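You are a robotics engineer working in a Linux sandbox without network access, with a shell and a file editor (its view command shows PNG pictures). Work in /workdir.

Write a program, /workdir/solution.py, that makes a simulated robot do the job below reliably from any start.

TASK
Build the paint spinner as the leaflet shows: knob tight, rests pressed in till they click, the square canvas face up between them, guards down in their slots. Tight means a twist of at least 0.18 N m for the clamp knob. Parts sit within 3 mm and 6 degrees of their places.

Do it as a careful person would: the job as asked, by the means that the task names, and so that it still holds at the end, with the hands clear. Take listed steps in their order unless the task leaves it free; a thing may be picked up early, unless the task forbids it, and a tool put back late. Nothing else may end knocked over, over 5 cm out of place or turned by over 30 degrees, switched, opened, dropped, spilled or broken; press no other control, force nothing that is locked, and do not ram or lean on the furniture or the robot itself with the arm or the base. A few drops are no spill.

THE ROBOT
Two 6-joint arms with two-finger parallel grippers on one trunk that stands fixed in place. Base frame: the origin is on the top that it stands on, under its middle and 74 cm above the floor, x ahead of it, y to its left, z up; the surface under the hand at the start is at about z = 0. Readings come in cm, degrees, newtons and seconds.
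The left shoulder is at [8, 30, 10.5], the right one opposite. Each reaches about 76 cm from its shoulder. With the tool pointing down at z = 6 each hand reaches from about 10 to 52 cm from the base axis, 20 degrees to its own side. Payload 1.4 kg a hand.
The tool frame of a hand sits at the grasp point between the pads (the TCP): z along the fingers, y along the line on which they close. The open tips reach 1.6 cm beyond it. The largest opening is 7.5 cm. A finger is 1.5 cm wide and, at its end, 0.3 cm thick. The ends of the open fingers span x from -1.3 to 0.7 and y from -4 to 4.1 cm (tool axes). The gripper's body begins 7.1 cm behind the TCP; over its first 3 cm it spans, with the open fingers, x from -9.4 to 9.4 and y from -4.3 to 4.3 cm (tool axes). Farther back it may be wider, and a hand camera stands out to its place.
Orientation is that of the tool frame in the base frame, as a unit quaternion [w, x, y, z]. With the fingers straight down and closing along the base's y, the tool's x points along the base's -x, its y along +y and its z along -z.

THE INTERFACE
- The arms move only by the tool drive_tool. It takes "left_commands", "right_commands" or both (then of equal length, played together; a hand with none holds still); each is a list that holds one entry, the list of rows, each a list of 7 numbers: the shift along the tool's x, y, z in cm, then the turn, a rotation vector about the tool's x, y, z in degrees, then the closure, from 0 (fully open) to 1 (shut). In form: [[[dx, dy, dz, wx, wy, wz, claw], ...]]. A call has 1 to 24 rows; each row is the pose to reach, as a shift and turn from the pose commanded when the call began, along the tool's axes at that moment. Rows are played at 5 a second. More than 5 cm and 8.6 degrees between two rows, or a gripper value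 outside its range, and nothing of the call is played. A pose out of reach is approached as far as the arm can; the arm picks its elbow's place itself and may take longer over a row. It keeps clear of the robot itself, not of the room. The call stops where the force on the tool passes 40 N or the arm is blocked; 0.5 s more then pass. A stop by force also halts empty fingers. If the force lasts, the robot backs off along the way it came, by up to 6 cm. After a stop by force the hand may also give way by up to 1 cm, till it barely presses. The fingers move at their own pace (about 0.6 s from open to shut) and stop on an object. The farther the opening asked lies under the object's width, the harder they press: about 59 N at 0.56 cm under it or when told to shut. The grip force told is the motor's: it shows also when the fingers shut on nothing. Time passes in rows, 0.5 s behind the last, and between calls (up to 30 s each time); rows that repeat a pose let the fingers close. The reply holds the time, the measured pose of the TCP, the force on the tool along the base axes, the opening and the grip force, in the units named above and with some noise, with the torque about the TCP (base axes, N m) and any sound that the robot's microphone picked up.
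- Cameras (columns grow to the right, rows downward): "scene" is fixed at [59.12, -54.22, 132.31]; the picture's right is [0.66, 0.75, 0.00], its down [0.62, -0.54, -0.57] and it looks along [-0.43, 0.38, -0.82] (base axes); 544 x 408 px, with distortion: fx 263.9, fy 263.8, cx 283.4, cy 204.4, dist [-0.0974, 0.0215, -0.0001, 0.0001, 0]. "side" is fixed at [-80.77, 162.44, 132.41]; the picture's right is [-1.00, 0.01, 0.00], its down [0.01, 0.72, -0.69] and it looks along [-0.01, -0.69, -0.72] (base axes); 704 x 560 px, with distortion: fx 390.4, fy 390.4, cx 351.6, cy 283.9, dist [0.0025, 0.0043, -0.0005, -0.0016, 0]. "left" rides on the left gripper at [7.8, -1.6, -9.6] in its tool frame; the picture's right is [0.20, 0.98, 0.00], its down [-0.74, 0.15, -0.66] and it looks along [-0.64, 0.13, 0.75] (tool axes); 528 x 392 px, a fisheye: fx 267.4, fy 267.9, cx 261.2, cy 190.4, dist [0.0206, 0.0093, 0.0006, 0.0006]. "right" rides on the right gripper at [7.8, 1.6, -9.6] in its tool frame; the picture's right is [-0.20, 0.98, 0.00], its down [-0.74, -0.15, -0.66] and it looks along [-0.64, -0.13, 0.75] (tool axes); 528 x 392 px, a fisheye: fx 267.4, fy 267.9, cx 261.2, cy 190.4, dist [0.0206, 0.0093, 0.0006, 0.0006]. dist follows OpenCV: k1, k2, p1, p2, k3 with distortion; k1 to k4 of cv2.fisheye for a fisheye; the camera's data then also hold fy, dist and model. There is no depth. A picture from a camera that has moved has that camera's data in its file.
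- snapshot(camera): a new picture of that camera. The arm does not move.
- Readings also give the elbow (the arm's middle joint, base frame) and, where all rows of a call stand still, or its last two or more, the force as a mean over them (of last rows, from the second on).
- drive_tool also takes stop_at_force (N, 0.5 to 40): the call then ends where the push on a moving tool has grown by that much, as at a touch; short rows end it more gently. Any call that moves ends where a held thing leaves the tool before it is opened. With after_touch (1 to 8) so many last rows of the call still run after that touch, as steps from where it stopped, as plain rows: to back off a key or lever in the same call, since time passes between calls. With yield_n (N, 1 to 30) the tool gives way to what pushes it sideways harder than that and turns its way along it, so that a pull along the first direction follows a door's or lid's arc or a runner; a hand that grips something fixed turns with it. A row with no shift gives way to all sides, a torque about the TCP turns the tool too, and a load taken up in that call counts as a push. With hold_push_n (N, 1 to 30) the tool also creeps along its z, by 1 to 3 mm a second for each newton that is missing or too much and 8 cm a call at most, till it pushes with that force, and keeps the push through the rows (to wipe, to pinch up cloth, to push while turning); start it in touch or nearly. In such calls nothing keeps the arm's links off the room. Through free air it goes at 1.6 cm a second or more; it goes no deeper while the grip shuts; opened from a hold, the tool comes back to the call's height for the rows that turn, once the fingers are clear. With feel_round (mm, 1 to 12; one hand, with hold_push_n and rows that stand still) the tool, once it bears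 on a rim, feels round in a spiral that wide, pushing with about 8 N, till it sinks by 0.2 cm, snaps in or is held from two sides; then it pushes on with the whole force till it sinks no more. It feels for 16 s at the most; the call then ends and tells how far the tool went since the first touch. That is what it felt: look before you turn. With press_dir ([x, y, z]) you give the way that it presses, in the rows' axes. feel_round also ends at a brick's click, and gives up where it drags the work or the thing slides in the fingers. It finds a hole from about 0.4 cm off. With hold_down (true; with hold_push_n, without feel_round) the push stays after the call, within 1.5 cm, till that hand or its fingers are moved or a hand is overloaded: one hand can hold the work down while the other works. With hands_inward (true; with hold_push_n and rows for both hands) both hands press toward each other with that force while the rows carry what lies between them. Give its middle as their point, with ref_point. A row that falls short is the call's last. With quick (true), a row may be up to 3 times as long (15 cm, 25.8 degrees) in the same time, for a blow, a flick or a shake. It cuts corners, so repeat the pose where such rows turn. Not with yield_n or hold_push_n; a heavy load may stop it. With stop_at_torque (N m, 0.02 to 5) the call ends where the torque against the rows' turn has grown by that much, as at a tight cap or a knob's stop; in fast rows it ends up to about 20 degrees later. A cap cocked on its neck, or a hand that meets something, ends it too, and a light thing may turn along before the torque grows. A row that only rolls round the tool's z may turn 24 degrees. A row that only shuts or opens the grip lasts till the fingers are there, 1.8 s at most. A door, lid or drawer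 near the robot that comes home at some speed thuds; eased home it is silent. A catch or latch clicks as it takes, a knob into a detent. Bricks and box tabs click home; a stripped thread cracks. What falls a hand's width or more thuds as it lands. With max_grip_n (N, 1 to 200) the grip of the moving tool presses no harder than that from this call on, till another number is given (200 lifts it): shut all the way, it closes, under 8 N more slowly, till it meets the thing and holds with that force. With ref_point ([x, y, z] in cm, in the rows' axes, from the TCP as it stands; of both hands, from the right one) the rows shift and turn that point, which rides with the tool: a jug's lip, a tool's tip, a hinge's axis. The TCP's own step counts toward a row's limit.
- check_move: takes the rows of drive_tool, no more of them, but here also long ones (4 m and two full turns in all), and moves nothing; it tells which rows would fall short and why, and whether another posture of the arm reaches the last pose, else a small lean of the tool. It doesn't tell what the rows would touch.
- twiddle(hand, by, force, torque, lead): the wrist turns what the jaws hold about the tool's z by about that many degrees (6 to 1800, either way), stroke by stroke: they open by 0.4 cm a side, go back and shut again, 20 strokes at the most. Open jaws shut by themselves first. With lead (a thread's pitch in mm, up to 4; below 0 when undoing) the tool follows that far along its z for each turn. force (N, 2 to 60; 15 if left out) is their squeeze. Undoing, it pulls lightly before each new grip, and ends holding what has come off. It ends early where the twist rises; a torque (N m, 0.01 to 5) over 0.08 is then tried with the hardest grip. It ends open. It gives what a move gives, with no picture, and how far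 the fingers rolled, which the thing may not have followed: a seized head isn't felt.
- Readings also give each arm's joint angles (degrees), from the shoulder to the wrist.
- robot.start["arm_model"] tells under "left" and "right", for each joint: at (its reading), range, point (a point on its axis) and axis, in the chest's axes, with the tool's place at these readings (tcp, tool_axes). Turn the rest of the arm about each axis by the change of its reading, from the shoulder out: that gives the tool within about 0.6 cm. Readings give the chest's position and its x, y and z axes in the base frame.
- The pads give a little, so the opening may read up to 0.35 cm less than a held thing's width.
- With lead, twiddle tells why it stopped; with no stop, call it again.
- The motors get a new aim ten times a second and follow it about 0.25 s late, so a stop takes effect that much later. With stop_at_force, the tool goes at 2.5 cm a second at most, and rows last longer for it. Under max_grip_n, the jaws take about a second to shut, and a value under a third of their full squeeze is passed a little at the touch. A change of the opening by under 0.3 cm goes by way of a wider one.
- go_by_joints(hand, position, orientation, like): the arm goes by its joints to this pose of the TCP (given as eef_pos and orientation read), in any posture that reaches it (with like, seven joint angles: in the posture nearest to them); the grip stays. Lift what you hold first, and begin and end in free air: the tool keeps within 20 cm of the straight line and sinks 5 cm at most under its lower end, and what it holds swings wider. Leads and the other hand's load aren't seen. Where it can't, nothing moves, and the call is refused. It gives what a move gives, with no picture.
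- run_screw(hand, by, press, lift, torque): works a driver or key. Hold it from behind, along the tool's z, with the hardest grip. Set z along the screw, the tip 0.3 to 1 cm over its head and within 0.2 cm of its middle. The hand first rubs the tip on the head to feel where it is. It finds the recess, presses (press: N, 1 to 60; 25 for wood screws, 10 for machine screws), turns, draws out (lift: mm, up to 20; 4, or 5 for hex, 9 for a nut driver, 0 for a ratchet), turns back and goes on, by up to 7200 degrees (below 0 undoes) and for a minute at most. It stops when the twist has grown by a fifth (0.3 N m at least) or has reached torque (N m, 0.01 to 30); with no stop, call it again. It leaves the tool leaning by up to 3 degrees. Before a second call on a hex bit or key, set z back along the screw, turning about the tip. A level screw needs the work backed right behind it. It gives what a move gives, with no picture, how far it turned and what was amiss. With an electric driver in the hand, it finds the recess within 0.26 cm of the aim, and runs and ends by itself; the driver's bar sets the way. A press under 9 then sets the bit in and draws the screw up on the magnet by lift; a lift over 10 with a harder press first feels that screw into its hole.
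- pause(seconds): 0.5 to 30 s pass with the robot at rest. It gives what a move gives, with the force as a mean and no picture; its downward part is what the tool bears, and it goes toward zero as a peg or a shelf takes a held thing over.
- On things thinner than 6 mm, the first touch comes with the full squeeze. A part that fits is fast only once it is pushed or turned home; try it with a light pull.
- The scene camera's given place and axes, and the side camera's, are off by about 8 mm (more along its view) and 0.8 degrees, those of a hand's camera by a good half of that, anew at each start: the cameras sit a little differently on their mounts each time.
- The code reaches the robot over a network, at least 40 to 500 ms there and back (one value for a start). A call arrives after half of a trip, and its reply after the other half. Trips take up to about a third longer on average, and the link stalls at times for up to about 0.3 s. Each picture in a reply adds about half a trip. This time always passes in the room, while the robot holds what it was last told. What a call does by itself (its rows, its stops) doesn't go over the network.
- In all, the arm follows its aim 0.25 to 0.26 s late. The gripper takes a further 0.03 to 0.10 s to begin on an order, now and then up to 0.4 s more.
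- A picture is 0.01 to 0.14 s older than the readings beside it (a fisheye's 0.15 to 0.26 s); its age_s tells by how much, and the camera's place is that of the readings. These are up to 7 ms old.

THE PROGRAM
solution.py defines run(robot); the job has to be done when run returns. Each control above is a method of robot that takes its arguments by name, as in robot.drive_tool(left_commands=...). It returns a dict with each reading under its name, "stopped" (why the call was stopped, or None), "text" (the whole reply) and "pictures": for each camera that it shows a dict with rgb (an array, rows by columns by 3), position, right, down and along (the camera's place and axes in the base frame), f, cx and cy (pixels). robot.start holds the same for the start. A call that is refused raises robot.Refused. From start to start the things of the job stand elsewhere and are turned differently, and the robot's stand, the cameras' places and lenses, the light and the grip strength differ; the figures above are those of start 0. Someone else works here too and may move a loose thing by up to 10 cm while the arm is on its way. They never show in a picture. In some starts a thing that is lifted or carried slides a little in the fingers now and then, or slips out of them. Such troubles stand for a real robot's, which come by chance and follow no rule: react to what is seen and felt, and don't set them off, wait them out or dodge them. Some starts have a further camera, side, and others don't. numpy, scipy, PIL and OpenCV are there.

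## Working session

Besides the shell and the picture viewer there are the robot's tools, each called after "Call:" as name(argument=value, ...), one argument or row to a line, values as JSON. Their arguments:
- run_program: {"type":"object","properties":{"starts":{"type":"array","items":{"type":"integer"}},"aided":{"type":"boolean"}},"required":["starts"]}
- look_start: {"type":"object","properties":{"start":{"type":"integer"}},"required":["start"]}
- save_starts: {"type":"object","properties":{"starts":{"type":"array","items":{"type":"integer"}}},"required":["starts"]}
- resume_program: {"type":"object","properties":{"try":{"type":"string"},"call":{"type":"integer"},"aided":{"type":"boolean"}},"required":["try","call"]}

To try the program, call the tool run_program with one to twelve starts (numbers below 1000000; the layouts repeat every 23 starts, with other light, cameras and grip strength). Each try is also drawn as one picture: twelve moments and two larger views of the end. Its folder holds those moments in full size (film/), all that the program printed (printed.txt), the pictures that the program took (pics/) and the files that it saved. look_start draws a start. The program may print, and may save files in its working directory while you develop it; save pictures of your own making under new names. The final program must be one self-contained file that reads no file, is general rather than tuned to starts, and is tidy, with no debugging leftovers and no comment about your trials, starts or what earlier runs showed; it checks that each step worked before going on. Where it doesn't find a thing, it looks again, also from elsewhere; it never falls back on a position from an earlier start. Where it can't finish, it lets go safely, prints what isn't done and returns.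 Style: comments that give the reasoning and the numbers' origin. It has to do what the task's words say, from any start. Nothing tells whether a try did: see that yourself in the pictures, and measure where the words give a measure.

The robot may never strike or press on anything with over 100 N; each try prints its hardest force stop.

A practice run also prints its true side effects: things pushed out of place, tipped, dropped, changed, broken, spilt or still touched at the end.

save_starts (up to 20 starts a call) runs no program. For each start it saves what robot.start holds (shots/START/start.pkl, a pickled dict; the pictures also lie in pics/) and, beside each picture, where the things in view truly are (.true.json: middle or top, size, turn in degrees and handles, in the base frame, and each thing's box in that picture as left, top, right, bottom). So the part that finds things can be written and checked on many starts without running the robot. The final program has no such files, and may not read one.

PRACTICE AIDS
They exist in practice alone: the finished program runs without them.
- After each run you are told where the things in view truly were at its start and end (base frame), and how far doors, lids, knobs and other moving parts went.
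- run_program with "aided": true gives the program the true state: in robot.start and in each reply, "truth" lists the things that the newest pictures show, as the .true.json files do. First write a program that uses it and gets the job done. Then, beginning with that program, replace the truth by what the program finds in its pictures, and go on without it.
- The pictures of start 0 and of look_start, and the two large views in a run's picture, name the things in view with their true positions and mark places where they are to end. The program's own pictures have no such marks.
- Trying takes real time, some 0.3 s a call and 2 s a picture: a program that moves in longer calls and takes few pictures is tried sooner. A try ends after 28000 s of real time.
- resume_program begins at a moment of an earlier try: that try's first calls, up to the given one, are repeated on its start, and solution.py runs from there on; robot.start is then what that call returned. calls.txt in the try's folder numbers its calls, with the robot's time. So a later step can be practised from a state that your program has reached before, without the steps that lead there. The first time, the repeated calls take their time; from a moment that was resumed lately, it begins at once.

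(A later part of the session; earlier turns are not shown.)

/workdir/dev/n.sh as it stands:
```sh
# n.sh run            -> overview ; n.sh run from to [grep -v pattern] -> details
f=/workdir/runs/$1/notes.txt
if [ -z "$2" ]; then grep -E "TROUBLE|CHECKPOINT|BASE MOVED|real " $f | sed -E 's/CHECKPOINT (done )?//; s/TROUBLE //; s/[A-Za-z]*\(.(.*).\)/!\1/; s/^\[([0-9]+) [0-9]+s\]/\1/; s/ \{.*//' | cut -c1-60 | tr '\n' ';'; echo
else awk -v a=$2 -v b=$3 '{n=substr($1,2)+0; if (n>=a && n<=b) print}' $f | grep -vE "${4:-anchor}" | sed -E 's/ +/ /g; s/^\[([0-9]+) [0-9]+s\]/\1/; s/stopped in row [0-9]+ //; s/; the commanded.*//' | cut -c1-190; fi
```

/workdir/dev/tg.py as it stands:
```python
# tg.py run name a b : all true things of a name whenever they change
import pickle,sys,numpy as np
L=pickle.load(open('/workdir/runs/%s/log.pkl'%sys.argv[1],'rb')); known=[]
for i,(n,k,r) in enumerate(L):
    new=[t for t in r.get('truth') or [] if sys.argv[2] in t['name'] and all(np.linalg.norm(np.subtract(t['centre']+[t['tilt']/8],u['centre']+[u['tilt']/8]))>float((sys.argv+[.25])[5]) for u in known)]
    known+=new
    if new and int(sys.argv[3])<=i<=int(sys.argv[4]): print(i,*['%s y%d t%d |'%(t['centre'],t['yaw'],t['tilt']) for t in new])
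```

```bash
cd /workdir/dev; sed -n 1,60p src/20_arm.py; echo ......; grep -n "def " src/20_arm.py
```

```text
# ------------------------------------------------------------------ an arm

# What is wrong with an arm's readings, as one vector: six joint offsets, a shift of each
# link (the first moves the whole arm) and the shift and turn of the camera on its mount.
# The spreads follow the task's figures: 2 to 6 degrees at the hand, 4 mm at the camera.
OFFSETS, LINK_ERRORS, MOUNT_ERROR = slice(0, 6), slice(6, 24), slice(24, 30)
ERROR_SPREAD = np.r_[0.4, 0.4, 0.6, 3, 2.5, 3, 0.9, 0.9, 0.25, [0.12] * 15, 0.45, 0.3, 0.45, [0.3] * 3]
# How far each joint trails its command by friction, in the direction that it last went.
FRICTION = np.array([0.1, 0.18, 0.15, 0.42, 0.45, 0.45])
# How far each joint gives way, in degrees to the N m, from its readings while the hand pushes.
GIVE = np.array([0.25, 0.26, 0.25, 2.1, 2.1, 2.1])
FULL_OPEN = 7.5
NO_LOAD = np.zeros((0, 4))
# The scene camera's mast stands on a round foot between the shoulders and leans back.
MAST = [Solid(shift(5 * UP), [5.5, 5.5, 5], True),
        Solid.spanning([-3.5, -3.5, 0], [3.5, 3.5, 90], shift(5 * UP) @ turn(1, -18))]


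def camera_mount(hand):
    """The hand camera in the tool frame, as the task gives it (right, down, along)."""
    s = SIDE[hand]
    pose = shift([7.82, -1.62 * s, -9.6])
    axes = [[0.2029 * s, -0.7388, -0.6427], [0.9792, 0.153 * s, 0.1332 * s], [0, -0.6564, 0.7544]]
    pose[:3, :3] = Rotation.from_matrix(axes).as_matrix()
    return pose


class Arm:
    """Moves one arm by true poses: its readings are corrected by `errors`."""

    def __init__(self, robot, hand, solids):
        self.robot, self.hand, self.solids = robot, hand, solids
        self.other, self.parked, self.coarse, self.caution = None, None, [None], 0.0
        self.errors = np.zeros(len(ERROR_SPREAD))
        self.colour_cast = np.zeros(2)
        self.foot = LINKS[0] * [1, 0, 0] + [0, SHOULDER_Y * SIDE[hand], 0]
        self.load = NO_LOAD
        self.is_busy = self.heard_click = False
        self.opening = FULL_OPEN
        self.take_readings(robot.start)
        self.read_mount = inverse(chain(hand, self.q)[-1]) @ pose_of_picture(robot.start["pictures"][hand])
        self.forget_command()

    # Readings and model

    def take_readings(self, reply):
        self.reply = reply
        a, s = reply[self.hand + "_joint angles"], -SIDE[self.hand]
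        rough = np.array([s * a[0], a[1], a[3], a[4], s * (a[5] - 90), s * a[6]])
        # The angles come rounded to 0.1 degree; the finer position makes up for that.
        tip = np.array(reply[self.hand + "_eef_pos"])
        self.q = solve(lambda q: np.r_[(q - rough) / 0.03, (chain(self.hand, q)[-1][:3, 3] - tip) / 0.01],
                       rough, 1)[0]
        self.width = reply[self.hand + "_grip_width"]
        self.force = np.array(reply.get(self.hand + "_mean force", reply[self.hand + "_wrist_force"]))
        self.torque = np.array(reply[self.hand + "_wrist_torque"])
        self.heard_click |= "snap" in reply["text"] or "click" in reply["text"]

    def frames(self, q, errors=None):
        e = self.errors if errors is None else errors
......
19:def camera_mount(hand):
31:    def __init__(self, robot, hand, solids):
46:    def take_readings(self, reply):
59:    def frames(self, q, errors=None):
63:    def tool(self, q=None):
66:    def mount(self, errors=None):
69:    def joints_for(self, pose):
77:    def down(self):
81:    def jacobian(self, q, point=(0, 0, 0)):
88:    def balls(self, q, opening=None, load=None, as_read=False):
100:    def trunk(self, q):
106:    def leeway(self, q, opening, other_q):
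117:    def clearance(self, q, opening=None, load=None, ignore=(), other_q=None):
136:    def gap_to(self, centres, radii, q=None):
150:    def hides(self, eye, points):
158:    def find_way(self, goal, opening, margin, attempts=70):
166:        def free(a, b):
198:    def send(self, commands, openings=None, **options):
227:    def drive(self, **arguments):
236:    def back_off(self):
243:    def rows(self, commands, openings):
250:    def rows_needed(self, path, step, angle):
257:    def forget_command(self, push=0 * UP):
262:    def accept_position(self):
266:    def pushing(self, force):
270:    def follow(self, path, rest=0, openings=None, **options):
281:    def paced(self, path, step):
289:    def travel(self, goal, opening=None, rest=0, then=(), requests=2):
307:    def pass_along(self, way, opening, rest):
317:    def park(self, requests=1):
322:    def straight(self, pose, step=1.0, rest=0, opening=None, **options):
330:    def settle(self, pose, point):
348:    def ease(self):
353:    def retreat(self, distance, rise=0.0):
365:    def grip(self, opening, force=200):
369:    def look(self):
376:    def view_of(self, picture, q):
```

```bash
cd /workdir/dev; sh n.sh 031_start191 686 800
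```

```text
686 confirm guard 102 0.65 (-11.86 -0.06 1.31 t0.9 y-90.0) | gua -11.7,0.0 z1.3 y-90 t0 | gua -0.0,-11.6 z1.3 y0 t0
686 CHECKPOINT done guard 2
686 guards (4, 5, 3, 2) (1, 0, 3, 2) 2
686 == guard 101 right 1.4 [ 0.74 0. -0.67] [-1.97 0. 11.88] 2.6 (0.00 11.80 1.30 t0.0 y-0.0)
690 sight guard 0.63 [-0.08 0.48 -0.1 ]
693 sight guard 0.63 [0.03 0.07 0.06]
694 gripped 0.36 [ 0.23 -0.09 0.07 0.24 0.11 -0.39]
699 held guard 0.62 [ 0.11 0.02 0. 0.09 -0.48 -0.01] (-0.33 12.22 10.55 t0.1 y0.0) | gua -11.7,0.0 z1.3 y-90 t0 | gua -0.3,12.2 z10.5 y-1 t0 | gua -0.0,-11.6 z1.3 y0 t0
704 BASE MOVED [-0.72 0.12 -0.05 -0.03 0.02 -1.23]
704 held guard 0.61 [-0.16 0.02 0.13 0.08 -0. -0.29] (0.36 11.58 8.54 t0.2 y1.3) | gua -11.7,0.0 z1.3 y-90 t0 | gua 0.2,11.7 z8.4 y0 t0 | gua -0.0,-11.6 z1.3 y0 t0
707 slide 5.55 (0.27 11.78 7.47 t0.8 y-0.1) F0,0,6 M0.13 w0.36 | gua -11.7,0.0 z1.3 y-90 t0 | gua 0.0,11.8 z7.3 y-2 t1 | gua -0.0,-11.6 z1.3 y0 t0
707 lag [0.46 0.77] F0,0,6 M0.13 w0.36 | gua -11.7,0.0 z1.3 y-90 t0 | gua 0.0,11.8 z7.3 y-2 t1 | gua -0.0,-11.6 z1.3 y0 t0
708 lag [0.4 0.67] F2,1,3 M0.03 w0.36 | gua -11.7,0.0 z1.3 y-90 t0 | gua 0.0,12.0 z7.0 y-2 t1 | gua -0.0,-11.6 z1.3 y0 t0
711 held guard 0.62 [-0.19 0.01 -0.2 0.03 2. 0.1 ] (-0.40 11.65 9.48 t1.8 y-0.8) | gua -11.7,0.0 z1.3 y-90 t0 | gua -0.3,11.9 z9.2 y-2 t2 | gua -0.0,-11.6 z1.3 y0 t0
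715 held guard 0.61 [-0.12 0.03 0.13 0.12 -0.11 -0.14] (-0.01 11.71 8.35 t0.3 y0.6) | gua -11.7,0.0 z1.3 y-90 t0 | gua -0.1,12.1 z8.3 y-1 t1 | gua -0.0,-11.6 z1.3 y0 t0
717 slide 5.55 (0.28 11.64 7.21 t0.9 y-0.4) F1,1,6 M0.09 w0.36 | gua -11.7,0.0 z1.3 y-90 t0 | gua -0.1,12.0 z7.0 y-2 t1 | gua -0.0,-11.6 z1.3 y0 t0
717 lag [0.23 0.49] F1,1,6 M0.09 w0.36 | gua -11.7,0.0 z1.3 y-90 t0 | gua -0.1,12.0 z7.0 y-2 t1 | gua -0.0,-11.6 z1.3 y0 t0
718 lag [0.12 0.41] F2,1,3 M0.05 w0.36 | gua -11.7,0.0 z1.3 y-90 t0 | gua 0.1,12.0 z6.7 y-2 t2 | gua -0.0,-11.6 z1.3 y0 t0
722 held guard 0.55 [-0.91 0.01 -0.25 -0.15 1.33 -0.08] (-0.70 11.67 9.30 t0.6 y-0.9) | gua -11.7,0.0 z1.3 y-90 t0 | gua -0.3,11.9 z9.1 y-2 t2 | gua -0.0,-11.6 z1.3 y0 t0
726 held guard 0.45 [-0.28 0. -0.13 -0.13 -2.3 0.09] (0.06 12.14 8.17 t2.0 y0.8) | gua -11.7,0.0 z1.3 y-90 t0 | gua 0.4,12.4 z8.1 y-1 t2 | gua -0.0,-11.6 z1.3 y0 t0
730 slide 5.55 (-0.13 11.53 6.97 t0.1 y-0.6) F1,2,1 M-0.02 w0.36 | gua -11.7,0.0 z1.3 y-90 t0 | gua 0.6,12.1 z6.5 y-2 t4 | gua -0.0,-11.6 z1.3 y0 t0
730 lag [0.15 0.1 ] F1,2,1 M-0.02 w0.36 | gua -11.7,0.0 z1.3 y-90 t0 | gua 0.6,12.1 z6.5 y-2 t4 | gua -0.0,-11.6 z1.3 y0 t0
730 lag [0.15 0.1 ] F1,2,1 M-0.02 w0.36 | gua -11.7,0.0 z1.3 y-90 t0 | gua 0.6,12.1 z6.5 y-2 t4 | gua -0.0,-11.6 z1.3 y0 t0
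731 slide 4.75 (-0.16 11.57 6.41 t0.4 y-0.4) F0,1,6 M0.01 w0.34 | gua -11.7,0.0 z1.3 y-90 t0 | gua 0.5,12.0 z6.0 y-2 t4 | gua -0.0,-11.6 z1.3 y0 t0
731 lag [0.35 0.37] F0,1,6 M0.01 w0.34 | gua -11.7,0.0 z1.3 y-90 t0 | gua 0.5,12.0 z6.0 y-2 t4 | gua -0.0,-11.6 z1.3 y0 t0
731 lag [0.35 0.37] F0,1,6 M0.01 w0.34 | gua -11.7,0.0 z1.3 y-90 t0 | gua 0.5,12.0 z6.0 y-2 t4 | gua -0.0,-11.6 z1.3 y0 t0
733 held guard 0.55 [ 0.06 0.01 0.16 -0.07 1.53 0.04] (-0.11 11.77 6.55 t1.2 y-0.4) | gua -11.7,0.0 z1.3 y-90 t0 | gua 0.5,12.0 z6.0 y-2 t4 | gua -0.0,-11.6 z1.3 y0 t0
734 lag [0.79 1.69] F1,1,8 M-0.04 w0.34 | gua -11.7,0.0 z1.3 y-90 t0 | gua 0.8,12.1 z4.4 y-2 t9 | gua -0.0,-11.6 z1.3 y0 t0
735 lag [0.45 1.4 ] F4,2,5 M0.07 w0.34 | gua -11.7,0.0 z1.3 y-90 t0 | gua 0.6,12.1 z3.6 y-3 t11 | gua -0.0,-11.6 z1.3 y0 t0
738 held guard 0.64 [-2.16 0.1 0.33 -0.07 13.41 -0.36] (-1.63 11.69 10.09 t12.4 y-1.1) | gua -11.7,0.0 z1.3 y-90 t0 | gua -0.2,11.8 z7.6 y-2 t13 | gua -0.0,-11.6 z1.3 y0 t0
744 held guard 0.65 [-0.04 0.14 0.05 -0.22 0.05 -0.48] (-0.30 11.80 8.31 t1.3 y0.1) | gua -11.7,0.0 z1.3 y-90 t0 | gua -0.1,12.0 z8.0 y-1 t1 | gua -0.0,-11.6 z1.3 y0 t0
747 slide 5.55 (0.16 11.63 6.93 t0.6 y-0.1) F0,0,1 M0.09 w0.34 | gua -11.7,0.0 z1.3 y-90 t0 | gua 0.0,11.8 z6.8 y-1 t1 | gua -0.0,-11.6 z1.3 y0 t0
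747 lag [0.02 0.14] F0,0,1 M0.09 w0.34 | gua -11.7,0.0 z1.3 y-90 t0 | gua 0.0,11.8 z6.8 y-1 t1 | gua -0.0,-11.6 z1.3 y0 t0
747 lag [0.02 0.14] F0,0,1 M0.09 w0.34 | gua -11.7,0.0 z1.3 y-90 t0 | gua 0.0,11.8 z6.8 y-1 t1 | gua -0.0,-11.6 z1.3 y0 t0
748 slide 4.75 (0.15 11.62 6.04 t0.7 y-0.1) F0,0,1 M0.12 w0.34 | gua -11.7,0.0 z1.3 y-90 t0 | gua 0.0,11.8 z6.0 y-1 t1 | gua -0.0,-11.6 z1.3 y0 t0
748 lag [-0.05 0.04] F0,0,1 M0.12 w0.34 | gua -11.7,0.0 z1.3 y-90 t0 | gua 0.0,11.8 z6.0 y-1 t1 | gua -0.0,-11.6 z1.3 y0 t0
748 lag [-0.05 0.04] F0,0,1 M0.12 w0.34 | gua -11.7,0.0 z1.3 y-90 t0 | gua 0.0,11.8 z6.0 y-1 t1 | gua -0.0,-11.6 z1.3 y0 t0
750 held guard 0.67 [ 0.09 0.09 0.01 -0.24 0.22 -0.38] (-0.01 11.58 6.05 t0.6 y-0.0) | gua -11.7,0.0 z1.3 y-90 t0 | gua 0.0,11.8 z6.0 y-1 t1 | gua -0.0,-11.6 z1.3 y0 t0
751 lag [-0.1 -0.1] F0,-1,1 M0.18 w0.34 | gua -11.7,0.0 z1.3 y-90 t0 | gua 0.0,11.8 z4.3 y-1 t1 | gua -0.0,-11.6 z1.3 y0 t0
751 lag [-0.1 -0.1] F0,-1,1 M0.18 w0.34 | gua -11.7,0.0 z1.3 y-90 t0 | gua 0.0,11.8 z4.3 y-1 t1 | gua -0.0,-11.6 z1.3 y0 t0
753 held guard 0.61 [ 1.33 0.02 -0.22 0.15 -0.71 0. ] (1.34 11.49 4.07 t0.9 y0.2) | gua -11.7,0.0 z1.3 y-90 t0 | gua 0.0,11.8 z4.3 y-1 t1 | gua -0.0,-11.6 z1.3 y0 t0
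754 lag [0.58 1.61] F4,-3,4 M0.64 w0.36 | gua -11.7,0.0 z1.3 y-90 t0 | gua -0.1,11.8 z2.4 y-1 t2 | gua -0.0,-11.6 z1.3 y0 t0
755 lag [-0.01 0.14] F7,1,-3 M0.76 w0.36 | gua -11.7,-0.1 z1.3 y-90 t0 | gua -0.1,11.7 z1.6 y0 t1 | gua 0.1,-11.6 z1.3 y0 t0
756 slide -0.25 (0.37 11.81 1.30 t1.0 y0.3) F1,-2,3 M0.73 w0.36 | gua -11.7,-0.1 z1.3 y-90 t0 | gua -0.1,11.7 z1.3 y0 t2 | gua 0.1,-11.6 z1.3 y0 t0
761 confirm guard 101 0.42 (-0.17 11.45 1.27 t0.6 y1.5) | gua -11.7,-0.1 z1.3 y-90 t0 | gua -0.1,11.8 z1.3 y0 t2 | gua 0.1,-11.6 z1.3 y0 t0
766 confirm guard 101 0.61 (-0.77 11.58 1.76 t2.0 y1.5) | gua -11.7,-0.1 z1.3 y-90 t0 | gua -0.1,11.6 z1.3 y0 t0 | gua 0.1,-11.6 z1.3 y0 t0
770 confirm guard 101 0.56 (0.12 11.76 1.42 t2.5 y-0.4) | gua -11.7,-0.1 z1.3 y-90 t0 | gua -0.1,11.6 z1.3 y0 t0 | gua 0.1,-11.6 z1.3 y0 t0
770 CHECKPOINT done guard 3
770 guards (4, 3, 2, 1) (0, 3, 2, 1) 1
770 == guard 103 left 3.83 [ 0.95 0. -0.31] [-3.44 0. 11.42] 2.6 (11.80 -0.00 1.30 t0.0 y-90.0)
773 sight guard 0.41 [ 0.07 -0.05 -0.2 ]
778 sight guard 0.58 [ 0.01 0.08 -0.05]
783 sight guard 0.39 [-0. 0.05 0.02]
784 gripped 0.34 [-0.07 -0.12 -0.03 -0.19 0.24 0.59]
792 held guard 0.61 [ 0.59 -0.1 0.08 -0.05 -0.49 -0.15] (11.91 -0.27 10.20 t0.4 y-89.5) | gua -11.7,-0.1 z1.3 y-90 t0 | gua 11.3,-0.2 z10.2 y-92 t1 | gua -0.1,11.6 z1.3 y0 t0 | gua 0.1,-11.6
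798 held guard 0.66 [-0.1 -0.01 0.11 -0.15 -0.26 -0.13] (11.77 0.01 8.50 t0.2 y-90.3) | gua -11.7,-0.1 z1.3 y-90 t0 | gua 11.3,0.0 z8.4 y-93 t0 | gua -0.1,11.6 z1.3 y0 t0 | gua 0.1,-11.6 z1.
800 slide 5.55 (12.05 -0.29 7.61 t1.1 y-89.9) F5,-2,5 M0.02 w0.34 | gua -11.7,-0.1 z1.3 y-90 t0 | gua 11.6,-0.2 z7.5 y-92 t1 | gua -0.1,11.6 z1.3 y0 t0 | gua 0.1,-11.6 z1.3 y0 t0
800 lag [0.61 0.93] F5,-2,5 M0.02 w0.34 | gua -11.7,-0.1 z1.3 y-90 t0 | gua 11.6,-0.2 z7.5 y-92 t1 | gua -0.1,11.6 z1.3 y0 t0 | gua 0.1,-11.6 z1.3 y0 t0
```

```bash
cd /workdir/dev; python3 tg.py 031_start191 "spinner base" 0 1100 0.12; sh n.sh 031_start191 600 716 'zzz' | grep -E "anchor|BASE|==" | cut -c1-100; grep -h -B3 "BASE MOVED" ../runs/02[89]_*/notes.txt ../runs/03*/notes.txt | grep -E "BASE" | cut -c1-100; grep -c "BASE MOVED" ../runs/02[89]_*/notes.txt ../runs/03*/notes.txt | grep -v ":0"
```

```text
0 [39.6, -20.1, 3.8] y-87 t0 |
755 [39.2, -19.8, 3.8] y-86 t0 |
605 anchor right 4 [-0.11 -0.25 -0.21]
606 anchor posts left 0.59 0.7
606 anchor left 0 [-0.06 -0.15 0.12]
606 == guard 100 right 0.68 [ 0.59 0. -0.81] [-2.01 0. 12.02] 2.6 (0.00 -11.80 1.30 t0.0 y-0.0)
623 anchor posts right 0.26 0.9
623 anchor right 0 [ 0.09 -0.19 -0.02]
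624 anchor posts left 0.75 0.78
624 anchor left 0 [ 0.02 -0.26 0. ]
628 anchor posts right 0.23 0.9
628 anchor right 0 [ 0.09 -0.1 0.02]
629 anchor posts left 0.7 0.77
629 anchor left 0 [ 0.03 -0.26 0.01]
633 anchor posts right 0.2 0.9
633 anchor right 0 [0.04 0.01 0.07]
634 anchor posts left 0.65 0.77
634 anchor left 0 [ 0.04 -0.23 0.01]
636 anchor posts right 0.18 0.88
636 anchor right 0 [0.01 0.07 0.06]
637 anchor posts left 0.61 0.77
637 anchor left 0 [ 0.07 -0.26 0.04]
643 anchor posts right 0.18 0.88
643 anchor right 0 [ 0.03 -0.06 0.08]
644 anchor posts left 0.56 0.79
644 anchor left 0 [ 0.09 -0.24 0. ]
649 anchor right 4 [ 0.2 -0.09 0.05]
649 anchor posts right 0.61 0.84
649 anchor right 0 [0.02 0.02 0.04]
649 == guard 102 left 0.89 [ 0.67 0. -0.74] [-2. 0. 11.96] 2.6 (-11.80 0.00 1.30 t0.0 y-90.0)
662 anchor posts left 0.2 0.72
662 anchor left 0 [ 0.17 -0.27 0.24]
663 anchor posts right 0.55 0.68
663 anchor right 0 [ 0.14 -0.14 0.23]
666 anchor posts left 0.17 0.62
666 anchor left 0 [ 0.02 -0.13 0.04]
667 anchor posts right 0.54 0.69
667 anchor right 0 [ 0.11 -0.15 0.24]
675 anchor posts left 0.14 0.66
675 anchor left 0 [ 0.1 -0.22 0.41]
676 anchor posts right 0.49 0.68
676 anchor right 0 [ 0.13 -0.1 0.22]
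678 anchor posts left 0.12 0.83
678 anchor left 0 [ 0.06 -0.14 0.17]
679 anchor posts right 0.47 0.65
679 anchor right 0 [ 0.15 -0.06 0.2 ]
685 anchor left 4 [ 0.11 -0.08 0.18]
686 anchor posts right 0.42 0.67
686 anchor right 0 [ 0.07 -0.19 0.21]
686 == guard 101 right 1.4 [ 0.74 0. -0.67] [-1.97 0. 11.88] 2.6 (0.00 11.80 1.30 t0.0 y-0.0)
698 anchor posts right 0.18 0.76
698 anchor right 0 [ 0.06 -0.19 -0.07]
699 anchor posts left 0.49 0.58
699 anchor left 0 [-0.42 -0.22 -0.1 ]
703 anchor posts right 0.17 0.69
703 anchor right 0 [ 0.07 -0.09 -0.04]
704 anchor posts left 0.43 0.61
704 anchor left 0 [-0.76 0.06 -0.05]
704 BASE MOVED [-0.72 0.12 -0.05 -0.03 0.02 -1.23]
710 anchor posts right 0.17 0.67
710 anchor right 0 [0.52 0.05 0.02]
711 anchor posts left 0.49 0.59
711 anchor left 0 [-0.04 0.04 0.05]
714 anchor posts right 0.17 0.66
714 anchor right 0 [0.24 0.2 0.1 ]
715 anchor posts left 0.43 0.58
715 anchor left 0 [-0.05 0.05 0.03]
[718 1756s] BASE MOVED [ 1.   -0.37  0.18  0.2   0.22  3.4 ]
[486 1190s] BASE MOVED [-0.73 -0.31 -0.23  0.2   0.45 -0.9 ]
[575 1404s] BASE MOVED [ 0.65  0.46  0.03 -0.03  0.14  1.13]
[164 427s] BASE MOVED [-3.15 -0.38  0.15  0.41  0.35  0.1 ]
[704 1680s] BASE MOVED [-0.72  0.12 -0.05 -0.03  0.02 -1.23]
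../runs/028_start126/notes.txt:1
../runs/029_start149/notes.txt:2
../runs/030_start161/notes.txt:1
../runs/031_start191/notes.txt:1
```

```bash
cd /workdir/dev; sed -n '/^def find_marks/,$p' src/30_view.py | head -10; grep -n "def \|^class " src/30_view.py src/50_bench.py; sed -n '/def move_base/,/^    def /p' src/50_bench.py; sed -n '/^def sight_base/,/^def /p' src/30_view.py
```

```text
src/30_view.py:3:def pose_of_picture(picture):
src/30_view.py:10:def sample(image, pixels):
src/30_view.py:16:class View:
src/30_view.py:19:    def __init__(self, picture, arm, q):
src/30_view.py:27:    def update_pose(self):
src/30_view.py:34:    def eye(self):
src/30_view.py:37:    def pixels(self, points, pose=None):
src/30_view.py:43:    def rays(self, pixels):
src/30_view.py:51:    def at_height(self, pixels, z):
src/30_view.py:55:    def clear_of_hand(self, opening):
src/30_view.py:71:    def shows(self, points, pose=None):
src/30_view.py:76:    def likeness(self, tint, colours):
src/30_view.py:81:    def plan(self, image, frame, half, scale):
src/30_view.py:116:def measure_fingers(view):
src/30_view.py:141:        def misses(e):
src/30_view.py:154:def measure_colour_cast(views, base):
src/30_view.py:165:def find_spots(view, frame, half, scale):
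src/30_view.py:186:def match_marks(spots, areas):
src/30_view.py:201:def guess_base(view, tilts=(0,)):
src/30_view.py:215:class Sighting:
src/30_view.py:218:    def __init__(self, view, seen, information, marks):
src/30_view.py:222:def sight_base(view, base, slack=(0.2, 0.3), least=4):
src/30_view.py:238:        def misses(e):
src/30_view.py:254:def calibrate(arm, fingers, sightings, base, base_is_known):
src/30_view.py:262:    def moved_base(x):
src/30_view.py:265:    def residuals(x):
src/50_bench.py:7:class Thing:
src/50_bench.py:11:    def __init__(self, kind, pose, score):
src/50_bench.py:18:    def middle(self):
src/50_bench.py:22:class Bench:
src/50_bench.py:25:    def __init__(self, robot):
src/50_bench.py:42:    def set_wall(self, y):
src/50_bench.py:49:    def look(self, arm):
src/50_bench.py:53:    def raise_hands(self):
src/50_bench.py:62:    def measure_hand(self, arm):
src/50_bench.py:72:    def viewpoints(self, arm):
src/50_bench.py:82:    def sharpness(view, cameras, points):
src/50_bench.py:87:    def look_over(self, arm, points, wanted):
src/50_bench.py:96:    def find_base(self, arm):
src/50_bench.py:109:    def calibrate_arm(self, arm):
src/50_bench.py:137:    def get_ready(self):
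src/50_bench.py:147:    def find_wall(self):
src/50_bench.py:154:    def find_leaflets(self):
src/50_bench.py:169:    def add_base(self):
src/50_bench.py:179:    def move_base(self, base):
src/50_bench.py:188:    def screens(self, but="nothing"):
src/50_bench.py:194:    def cover(self, arm, count, near=None):
src/50_bench.py:211:    def survey(self):
src/50_bench.py:221:    def take_stock(self):
src/50_bench.py:228:    def recognise_all(self):
src/50_bench.py:235:    def add_supports(self):
src/50_bench.py:246:    def loose(self, kind):
src/50_bench.py:249:    def built(self, *kinds):
src/50_bench.py:252:    def put(self, thing, pose):
src/50_bench.py:267:    def ground_under(self, point):
src/50_bench.py:273:    def grounds_near(self, pose):
src/50_bench.py:277:    def best_fit(self, kind, pose, views, reaches):
src/50_bench.py:299:    def views_of(self, kind, pose):
src/50_bench.py:306:    def solids_like(self, kind):
src/50_bench.py:309:    def recognise(self, kind, least=0.35):
src/50_bench.py:330:    def camera_postures(self, arm, point, near, far, other_q=None, width=0.45, count=9000):
src/50_bench.py:347:    def would_show(self, arm, cameras, points, screens):
src/50_bench.py:352:    def look_closely(self, thing, count):
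src/50_bench.py:368:    def inspect(self, thing, is_last_resort=False):
src/50_bench.py:387:    def measure_guards(self, first, views):
src/50_bench.py:398:    def look_again(self, near=None):
src/50_bench.py:411:    def find(self, kind):
    def move_base(self, base):
        """The base has been shifted, and with it all that is built onto it."""
        note('BASE MOVED', untwist(inverse(self.base) @ base))
        base = flattened(base)
        for thing in [thing for thing in self.things if thing.is_built_in]:
            self.put(thing, base @ inverse(self.base) @ thing.pose)
        self.base = base
        self.add_base()

    def screens(self, but="nothing"):
def sight_base(view, base, slack=(0.2, 0.3), least=4):
    """Fits the marks to the spots in a picture. `slack` is how far (cm, degrees) the base may
    seem off `base`. Returns None unless at least `least` marks fit to a pixel."""
    seen, taken = inverse(view.pose) @ base, view.pose
    prior, error = np.repeat(slack, 3), np.zeros(6)
    for gate in (0.8, 0.5, 0.3) if slack[0] > 0.5 else (0.55,):
        view.pose = base @ inverse(seen @ twist(error))
        spots, areas = find_spots(view, base @ shift(TRAY_Z * UP), 13, 13)
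        pixels, view.pose = view.pixels(spots), taken
        if len(spots) < least:
            return None
        gaps = norm(place(base, MARK_POINTS)[:, None] - spots)
        nearest = gaps.argmin(1)
        # A mark that is partly hidden has the wrong area, and its middle would mislead.
        used = (gaps.min(1) < gate) & (np.abs(areas[nearest] - MARKS[:, 2]) < 0.13 + 0.17 * MARKS[:, 2])

        def misses(e):
            return view.pixels(MARK_POINTS[used], inverse(seen @ twist(e))) - pixels[nearest[used]]

        while True:
            if used.sum() < min(least, 6):
                return None
            error, information = solve(lambda e: np.r_[misses(e).ravel() / 0.25, e / prior], error)
            off = norm(misses(error))
            if off.max() < 0.8:
                break
            used[np.flatnonzero(used)[off.argmax()]] = False
    if used.sum() < least:
        return None
    return Sighting(view, seen @ twist(error), information - np.diag(0.99 / prior ** 2), used.sum())


def calibrate(arm, fingers, sightings, base, base_is_known):
```

```bash
cd /workdir/dev; cat lib.py | head -70; cat pic.py
```

```text
import glob,pickle,sys,time
exec(compile(''.join(open(f).read() for f in sorted(glob.glob('/workdir/dev/src/*.py'))),'/workdir/dev/all.py','exec'))
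open('/workdir/dev/all.py','w').write(''.join(open(f).read() for f in sorted(glob.glob('/workdir/dev/src/*.py'))))
np.set_printoptions(precision=2,suppress=True,linewidth=170)
def note(*a): print(*a)
class _R: pass
def load_views(path):
    D=pickle.load(open(path+'/views.pkl','rb')); st=pickle.load(open('/workdir/shots/3/start.pkl','rb')); r=_R(); r.start=st
    arms={h:Arm(r,h,{}) for h in SIDE}; V=[]
    for d in D['views']:
        a=arms[d['hand']]; a.errors=d['errors']; a.width=d['width']
        v=View(dict(st['pictures'][d['hand']],rgb=cv2.imdecode(d['rgb'],1)),a,d['q']); v.tag=d['tag']; V.append(v)
    for a in arms.values(): a.colour_cast=measure_colour_cast([v for v in V if v.arm is a][:8],D['base'])
    D['V']=V; del D['views']; return D
def mosaic(ims,n,path='/workdir/dev/a.png'):
    h=max(i.shape[0] for i in ims); w=max(i.shape[1] for i in ims); R=(len(ims)+n-1)//n
    M=np.zeros((R*h,n*w,3),np.uint8)
    for k,i in enumerate(ims): M[k//n*h:k//n*h+i.shape[0],k%n*w:k%n*w+i.shape[1]]=i if i.ndim==3 else i[...,None]
    cv2.imwrite(path,M[...,::-1])
def crop(v,p,half,size,img=None):
    c=v.pixels(np.array(p,float)) if len(p)==3 else np.array(p,float); s=size/(2*half)
    M=np.array([[s,0,size/2-s*c[0]],[0,s,size/2-s*c[1]]]); return cv2.warpAffine(v.rgb if img is None else img,M,(size,size),flags=cv2.INTER_CUBIC),M
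def rect(v,p,half,size):
    "upright perspective crop centred on p; half in cm"
    d=unit(p-v.eye); r=unit(np.cross(d,UP)); dn=np.cross(d,r); a=np.linspace(-half,half,size)
    P=p+a[None,:,None]*r+a[:,None,None]*dn; px=v.pixels(P).astype(np.float32)
    def to(X):
        X=np.asarray(X,float)-v.eye; X=X*(norm(p-v.eye)/(X@d))[...,None]; return np.stack([X@r,X@dn],-1)/half*(size-1)/2+(size-1)/2
    return cv2.remap(v.rgb,px[...,0],px[...,1],cv2.INTER_CUBIC),to
SURVEYS=['runs/007_start0','runs/007_start3']+sorted(glob.glob('runs/008_*'))
TN={'bearing':'ball bearing','spacer':'brass spacer','hub':'spinner hub','black arm':'black spinner arm','orange arm':'orange spinner arm','knob':'clamp knob','rest':'canvas rest','canvas':'square canvas','guard':'splash guard'}
def true_pose(D,k,t): return D['W']@upright(t['centre'],t['yaw'])@shift(-k.middle-UP*{'hub':1.3,'rest':.15}.get(k.name,0))
def draw(k,P,v,half=None,size=200,reach=2.5):
    im,to=rect(v,place(P,k.pieces[0].mean(0)*[0,0,1]),half or k.size.max()*.55+1.2,size); tr=trace(k,P,v,reach)
    if tr:
        for p,m in zip(to(place(P,tr[0])),tr[3]): cv2.circle(im,tuple((p*8).round().astype(int)),5,(int(255*(1-m)),int(255*m),255*int(m<.5)),-1,cv2.LINE_AA,3)
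    return im
def wire(im,to,S,col=(0,255,0)):
    if S.is_round: E=[(a,b) for z in (-1,1) for R in [ring(S.half[0],z*S.half[2])] for a,b in zip(R,np.roll(R,1,0))]
    else:
        C=grid([-1,1],[-1,1],[-1,1]); E=[(a*S.half,b*S.half) for a in C for b in C if (b-a).sum()==2 and np.abs(b-a).sum()==2]
    for a,b in E:
        p=to(place(S.pose,np.linspace(a,b,8))); cv2.polylines(im,[np.clip(p*8,-1e5,1e5).round().astype(np.int32)],False,col,1,cv2.LINE_AA,3)
def bench_of(D):
    r=_R(); r.start=pickle.load(open('/workdir/shots/3/start.pkl','rb')); b=Bench(r); b.base=D['base']
    for a in b.arms:
        o=[v.arm for v in D['V'] if v.arm.hand==a.hand][0]; a.errors=o.errors; a.colour_cast=o.colour_cast
    b.add_base(); return b
def against_truth(b,W,truth):
    out=[]
    for t in b.things:
        k=t.kind; d=[(place(t.pose,k.middle+UP*{'hub':1.3,'rest':.15}.get(k.name,0))-place(W,np.array(u['centre'])),u['tilt']) for u in truth.get(TN.get(k.name,'spinner parts board'),[])]
        d=min(d,key=lambda x:norm(x[0])) if d else (np.ones(3)*9,0)
        if k is not BOARD and (5>norm(d[0])>.65 or norm(d[0])>7 or abs(d[0][2])>.3 or abs(d[1]-tilt(t.pose))>4 or not t.is_sure): out.append('%s %.2f %s tilt %d/%d'%(k.name,t.score,d[0].round(1),tilt(t.pose),d[1]))
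    return '; '.join(out+['NO '+k.name for k in KINDS if sum(t.kind is k for t in b.things)<k.count])
def why(b,arm,tools,opening,ignore=()):
    import collections
    q=arm.joints_for(tools.reshape(-1,4,4)); ok=room_in_joints(q)>2; C=collections.Counter(joints=int((~ok).sum())); best=(-99,)
    for i in np.flatnonzero(ok):
        c,r=arm.balls(q[i],opening,NO_LOAD); tot=float(arm.clearance(q[i],opening,NO_LOAD,('clutter','other arm',*ignore)))
        g={n:(s.distance(c)-r) for n,s in b.solids.items() if not n.startswith(('clutter',*ignore))}; n=min(g,key=lambda n:g[n].min())
        key='ok' if tot>.05 else 'wrist' if tot==-99 else 'own' if tot<g[n].min()-1e-6 else n[:8]+':%.1f'%r[g[n].argmin()]
        C[key]+=1
        if tot>best[0]: best=(round(tot,2),key,n,int(i),q[i].round())
    return C.most_common(7),best
def closeups(kinds=None,pat='*'):
    r=_R(); r.start=pickle.load(open('/workdir/shots/3/start.pkl','rb'))
    for f in sorted(glob.glob('/workdir/dev/data/%s.pkl'%pat)):
        for c in pickle.load(open(f,'rb')):
            if kinds and c['kind'] not in kinds: continue
# pic.py run n n n ... -> a.png
import sys,pickle,cv2,numpy as np
L=pickle.load(open('/workdir/runs/%s/log.pkl'%sys.argv[1],'rb')); ims=[]
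for n in map(int,sys.argv[2:]):
    while L[n][0]!='snapshot': n-=1
    p=list(L[n][2]['pictures'].values())[0]; im=cv2.imdecode(p['rgb'],1)[...,::-1].copy(); cv2.putText(im,'%d %s'%(n,L[n][1]['camera']),(5,20),0,.6,(0,255,0),2); ims.append(im)
c=2 if len(ims)<5 else 3
while len(ims)%c: ims.append(0*ims[0])
cv2.imwrite('/workdir/dev/a.png',np.vstack([np.hstack(ims[i:i+c]) for i in range(0,len(ims),c)]))
```

```bash
cd /workdir/dev; sed -n '70,200p' lib.py; sed -n 200,262p src/40_parts.py
```

```text
            if kinds and c['kind'] not in kinds: continue
            c['run']=f[18:-4]; c['k']=k=[k for k in KINDS if k.name==c['kind']][0]; c['V']=[]
            for d in c['views']:
                a=Arm(r,d['hand'],{}); a.errors,a.colour_cast,a.width,a.q=d['errors'],d['cast'],d['width'],d['q']
                v=View(dict(d['pic'],rgb=cv2.imdecode(d['pic']['rgb'],1)),a,d['q']); v.pose,v.doubt=d['pose'],d['doubt']; c['V'].append(v)
            c['true']=true_pose(c,k,c['t']) if c['t'] else None
            yield c
def fits(pat,who=None,kind=None):
    r=_R(); r.start=pickle.load(open('/workdir/shots/3/start.pkl','rb'))
    def arm(hand,q,width,errors):
        a=Arm(r,hand,{}); a.q,a.width,a.errors=q,width,errors; return a
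    for f in sorted(glob.glob('/workdir/dev/fits/%s.pkl'%pat)):
        for c in pickle.load(open(f,'rb')):
            if who and c['who'] not in who or kind and c['kind'] not in kind: continue
            V=[]
            for d in c['views']:
                a=arm(d['hand'],d['q'],d['width'],d['errors']); a.colour_cast=d['cast']
                v=View(dict(rgb=cv2.imdecode(d['png'],1),f=d['focal'][0],fy=d['focal'][1],cx=d['centre'][0],cy=d['centre'][1],dist=d['lens'][3::-1]),a,d['q']); v.pose,v.doubt=d['pose'],d['doubt']; V.append(v)
            c['views']=V; c['screens']=[Solid(*s) if len(s)==3 else arm(*s) for s in c['screens']]; c['kind']=k=globals()[c['kind']]; c['true']=None
            if c['tbase']:
                W=c['base']@inverse(upright([*c['tbase']['centre'][:2],0],c['tbase']['yaw']+90)); c['centre']=k.middle+UP*{'hub':1.3,'rest':.15}.get(k.name,0)
                T=[(place(W,np.array(t['centre'])),t['tilt']) for t in c['truth'] if t['name']==TN[k.name]]
                if T: c['true'],c['tilt']=min(T,key=lambda t:norm(t[0]-place(c['pose'],c['centre'])))
            yield c
def load_state(path,n=3):
    class U(pickle.Unpickler):
        def persistent_load(s,k): return None if k=='REC' else globals()[k]
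    _,truth,b,more=U(open(path,'rb')).load(); b.truth=truth; return b
def rel(*a): return ''
tell=sense=rel
def run_views(run,b,a,z):
    "views of a run's log (calls a..z) rebuilt with the arms of state b; no replay"
    L=pickle.load(open('/workdir/runs/%s/log.pkl'%run,'rb')); V={}; w={}
    for i,(n,k,r) in enumerate(L[:z+1]):
        for h in SIDE: w[h]=r.get(h+'_grip_width',w.get(h))
        if n=='snapshot' and i>=a:
            arm=b.left if k['camera']=='left' else b.right; p=r['pictures'][arm.hand]; p=dict(p,rgb=cv2.imdecode(p['rgb'],1)); keep=arm.width; arm.width=w[arm.hand]
            V[i]=v=arm.view_of(p,joints_of(arm.hand,pose_of_picture(p)@inverse(arm.read_mount))); v.n=i; v.truth=r.get('truth'); arm.width=keep
    return V
def state(run,n=9999):
    import re
    m=max(int(re.findall(r'\d+',f)[-1]) for f in glob.glob('/workdir/runs/%s/state*.pkl'%run) if int(re.findall(r'\d+',f)[-1])<=n)
    b=load_state('/workdir/runs/%s/state%d.pkl'%(run,m)); return b[2] if isinstance(b,tuple) else b
def gfits(pat='*'):
    "held-guard holds; c['looks'] entries get views/screens by load_look"
    for f in sorted(glob.glob('/workdir/dev/gfits/%s.pkl'%pat)):
        yield from pickle.load(open(f,'rb'))
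_ST=None
def load_look(c,k):
    global _ST
    if _ST is None: _ST=_R(); _ST.start=pickle.load(open('/workdir/shots/3/start.pkl','rb'))
    V=[]
    for d in k['views']:
        a=Arm(_ST,d['hand'],{}); a.q,a.width,a.errors,a.colour_cast=d['q'],d['width'],d['errors'],d['cast']
        v=View(dict(rgb=cv2.imdecode(d['png'],1),f=d['focal'][0],fy=d['focal'][1],cx=d['centre'][0],cy=d['centre'][1],dist=d['lens'][3::-1]),a,d['q']); v.pose,v.doubt=d['pose'],d['doubt']; V.append(v)
    return V,[Solid(*s) for s in k['screens']]+[V[0].arm]
def noted(pat,regex):
    "yields (run, n, match, bench, log, views(n-1,n), true(kind)) for notes that match; bench = last checkpoint with the arms as read then"
    import re
    for f in sorted(glob.glob('/workdir/runs/%s/notes.txt'%pat)):
        run=f.split('/')[3]; M=list(re.finditer(r'\[(\d+) \d+s\] '+regex,open(f).read()))
        if not M: continue
        L=pickle.load(open('/workdir/runs/%s/log.pkl'%run,'rb'))
        for m in M:
            n=int(m[1]); b=state(run,n-2); b.text=m.string[:m.start()]
            def view(i):
                r=[x[2] for x in L[:i] if x[0]=='drive_tool' and 'text' in x[2]][-1]
                for a in b.arms: a.take_readings(r); a.opening=a.width
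                arm=b.left if L[i][1]['camera']=='left' else b.right; p=L[i][2]['pictures'][arm.hand]; p=dict(p,rgb=cv2.imdecode(p['rgb'],1))
                return arm.view_of(p,joints_of(arm.hand,pose_of_picture(p)@inverse(arm.read_mount)))
            tb=[t for x in L[:n+1] for t in (x[2].get('truth') or []) if t['name']=='spinner base'][-1]; W=b.base@inverse(upright([*tb['centre'][:2],0],tb['yaw']+90))
            def true(k): return [(place(W,np.array(t['centre'])),t['tilt']) for t in L[n][2].get('truth') or [] if t['name']==TN[k.name]]
            yield run[9:],n,m,b,(lambda c=2:[view(i) for i in [i for i in range(n+1) if L[i][0]=='snapshot'][-c:]]),true
        score, weight = 0.0, 1e-6
        for i, view in enumerate(views):
            seen = shift(slips[i, :3]) @ pose
            traced = trace(kind, seen, view, reach or 2.5, screens)
            if traced is None:
                continue
            points, normals, offsets, merit, shown = traced
            score += shown * np.mean(merit / (1 + (offsets / 1.2) ** 4))
            weight += shown
            moves = view.pixels(place(seen, points + 0.01 * np.eye(4, 3)[:, None]))
            pulls = ((moves[:3] - moves[3]) * normals).sum(2).T / 0.01
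            jac = np.zeros((len(points), len(prior)))
            jac[:, :6] = np.c_[pulls, np.radians(np.cross(points - kind.middle, pulls))]
            jac[:, 6 + 4 * i:10 + 4 * i] = np.c_[pulls @ pose[:3, :3].T, np.ones(len(points))]
            misses, noise = offsets - slips[i, 3], 0.3 * max(reach, 1)
            trust = merit / (noise ** 2 + 0.36 * misses ** 2)
            information += jac.T @ (jac * trust[:, None])
            gradient -= jac.T @ (misses * trust)
        if reach:
            step = -np.linalg.solve(information, gradient)
            pose = pose @ about @ twist(step[:6]) @ inverse(about)
            slips += step[6:].reshape(-1, 4)
    return pose, score / weight - 0.015 * np.sum((moved / prior)[6:] ** 2) / (4 * len(views) + 1)


def around(pose, reach):
    """A pose, and eight more `reach` cm around it."""
    return shift(grid([0, -reach, reach], [0, -reach, reach], [0])) @ pose


def along(pose, step, count):
    """A pose, and others that lie up to `count` steps along its x axis."""
    return pose @ shift(np.outer(sorted(range(-count, count + 1), key=abs), [step, 0, 0]))


def best_of(kind, starts, views, spread, screens, enough=1.0, reaches=(8, 5, 3, 2)):
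    """The fit from the first of some poses or, unless that scores `enough`, a clearly better one from another."""
    fits = []
    for start in starts:
        fits.append(fit_part(kind, start, views, spread, reaches, screens))
        if fits[0][1] > enough:
            break
    return max(fits, key=lambda fit: fit[1] - 0.05 * min(norm((fit[0] - starts[0])[:3, 3]), 0.8))


def seek_guard(pose, view, screens):
    """Finds a guard that has slid by up to 5 cm or swung by up to 15 degrees in its own plane. With the picture laid
    out on that plane, it is a rectangle with sharp edges round it and none in it. Returns None if too few edges show."""
    frame, axis = pose @ shift(GUARD.middle) @ turn(0, 90), np.arange(-17, 17, 0.2)
    points = grid(axis, axis, [0])
    colours, shown = view.plan(view.smooth, frame, 17, 5)
    shown &= ~np.any([screen.hides(view.eye, place(frame, points)) for screen in screens], 0).reshape(shown.shape)
    edges, swings, merits = [], np.arange(-15, 16, 1.5), []
    for way in np.eye(2, dtype=int):
        slope = norm(ndimage.gaussian_filter(np.log(colours / 64 + 20), [*(1.5 - 0.7 * way), 0], [*way, 0]))
        crests = ndimage.white_tophat(slope, 1 + 8 * way) * (slope > 0.6 * ndimage.maximum_filter(slope, 1 + 4 * way))
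        edges.append(ramp(crests, 0.006, 0.025) * ndimage.binary_erosion(shown, iterations=2))
    for swing in swings:
        out = (np.abs(place(turn(2, -swing), points))[:, :2] - GUARD.size[::2] / 2).T.reshape(2, *shown.shape)
        stencils = [ramp(np.abs(a), 0.45, 0.1) * (b < -0.5) - 0.3 * (out.max(0) < -0.7) for a, b in (out, out[::-1])]
        merit = sum(cv2.filter2D(edge, -1, stencil, borderType=cv2.BORDER_CONSTANT) for edge, stencil in zip(edges, stencils))
        merits.append(np.where(norm(points) < 5, merit.ravel() - 10 * norm(points) - 2 * abs(swing), 0))
    i, j = np.unravel_index(np.argmax(merits), np.shape(merits))
```

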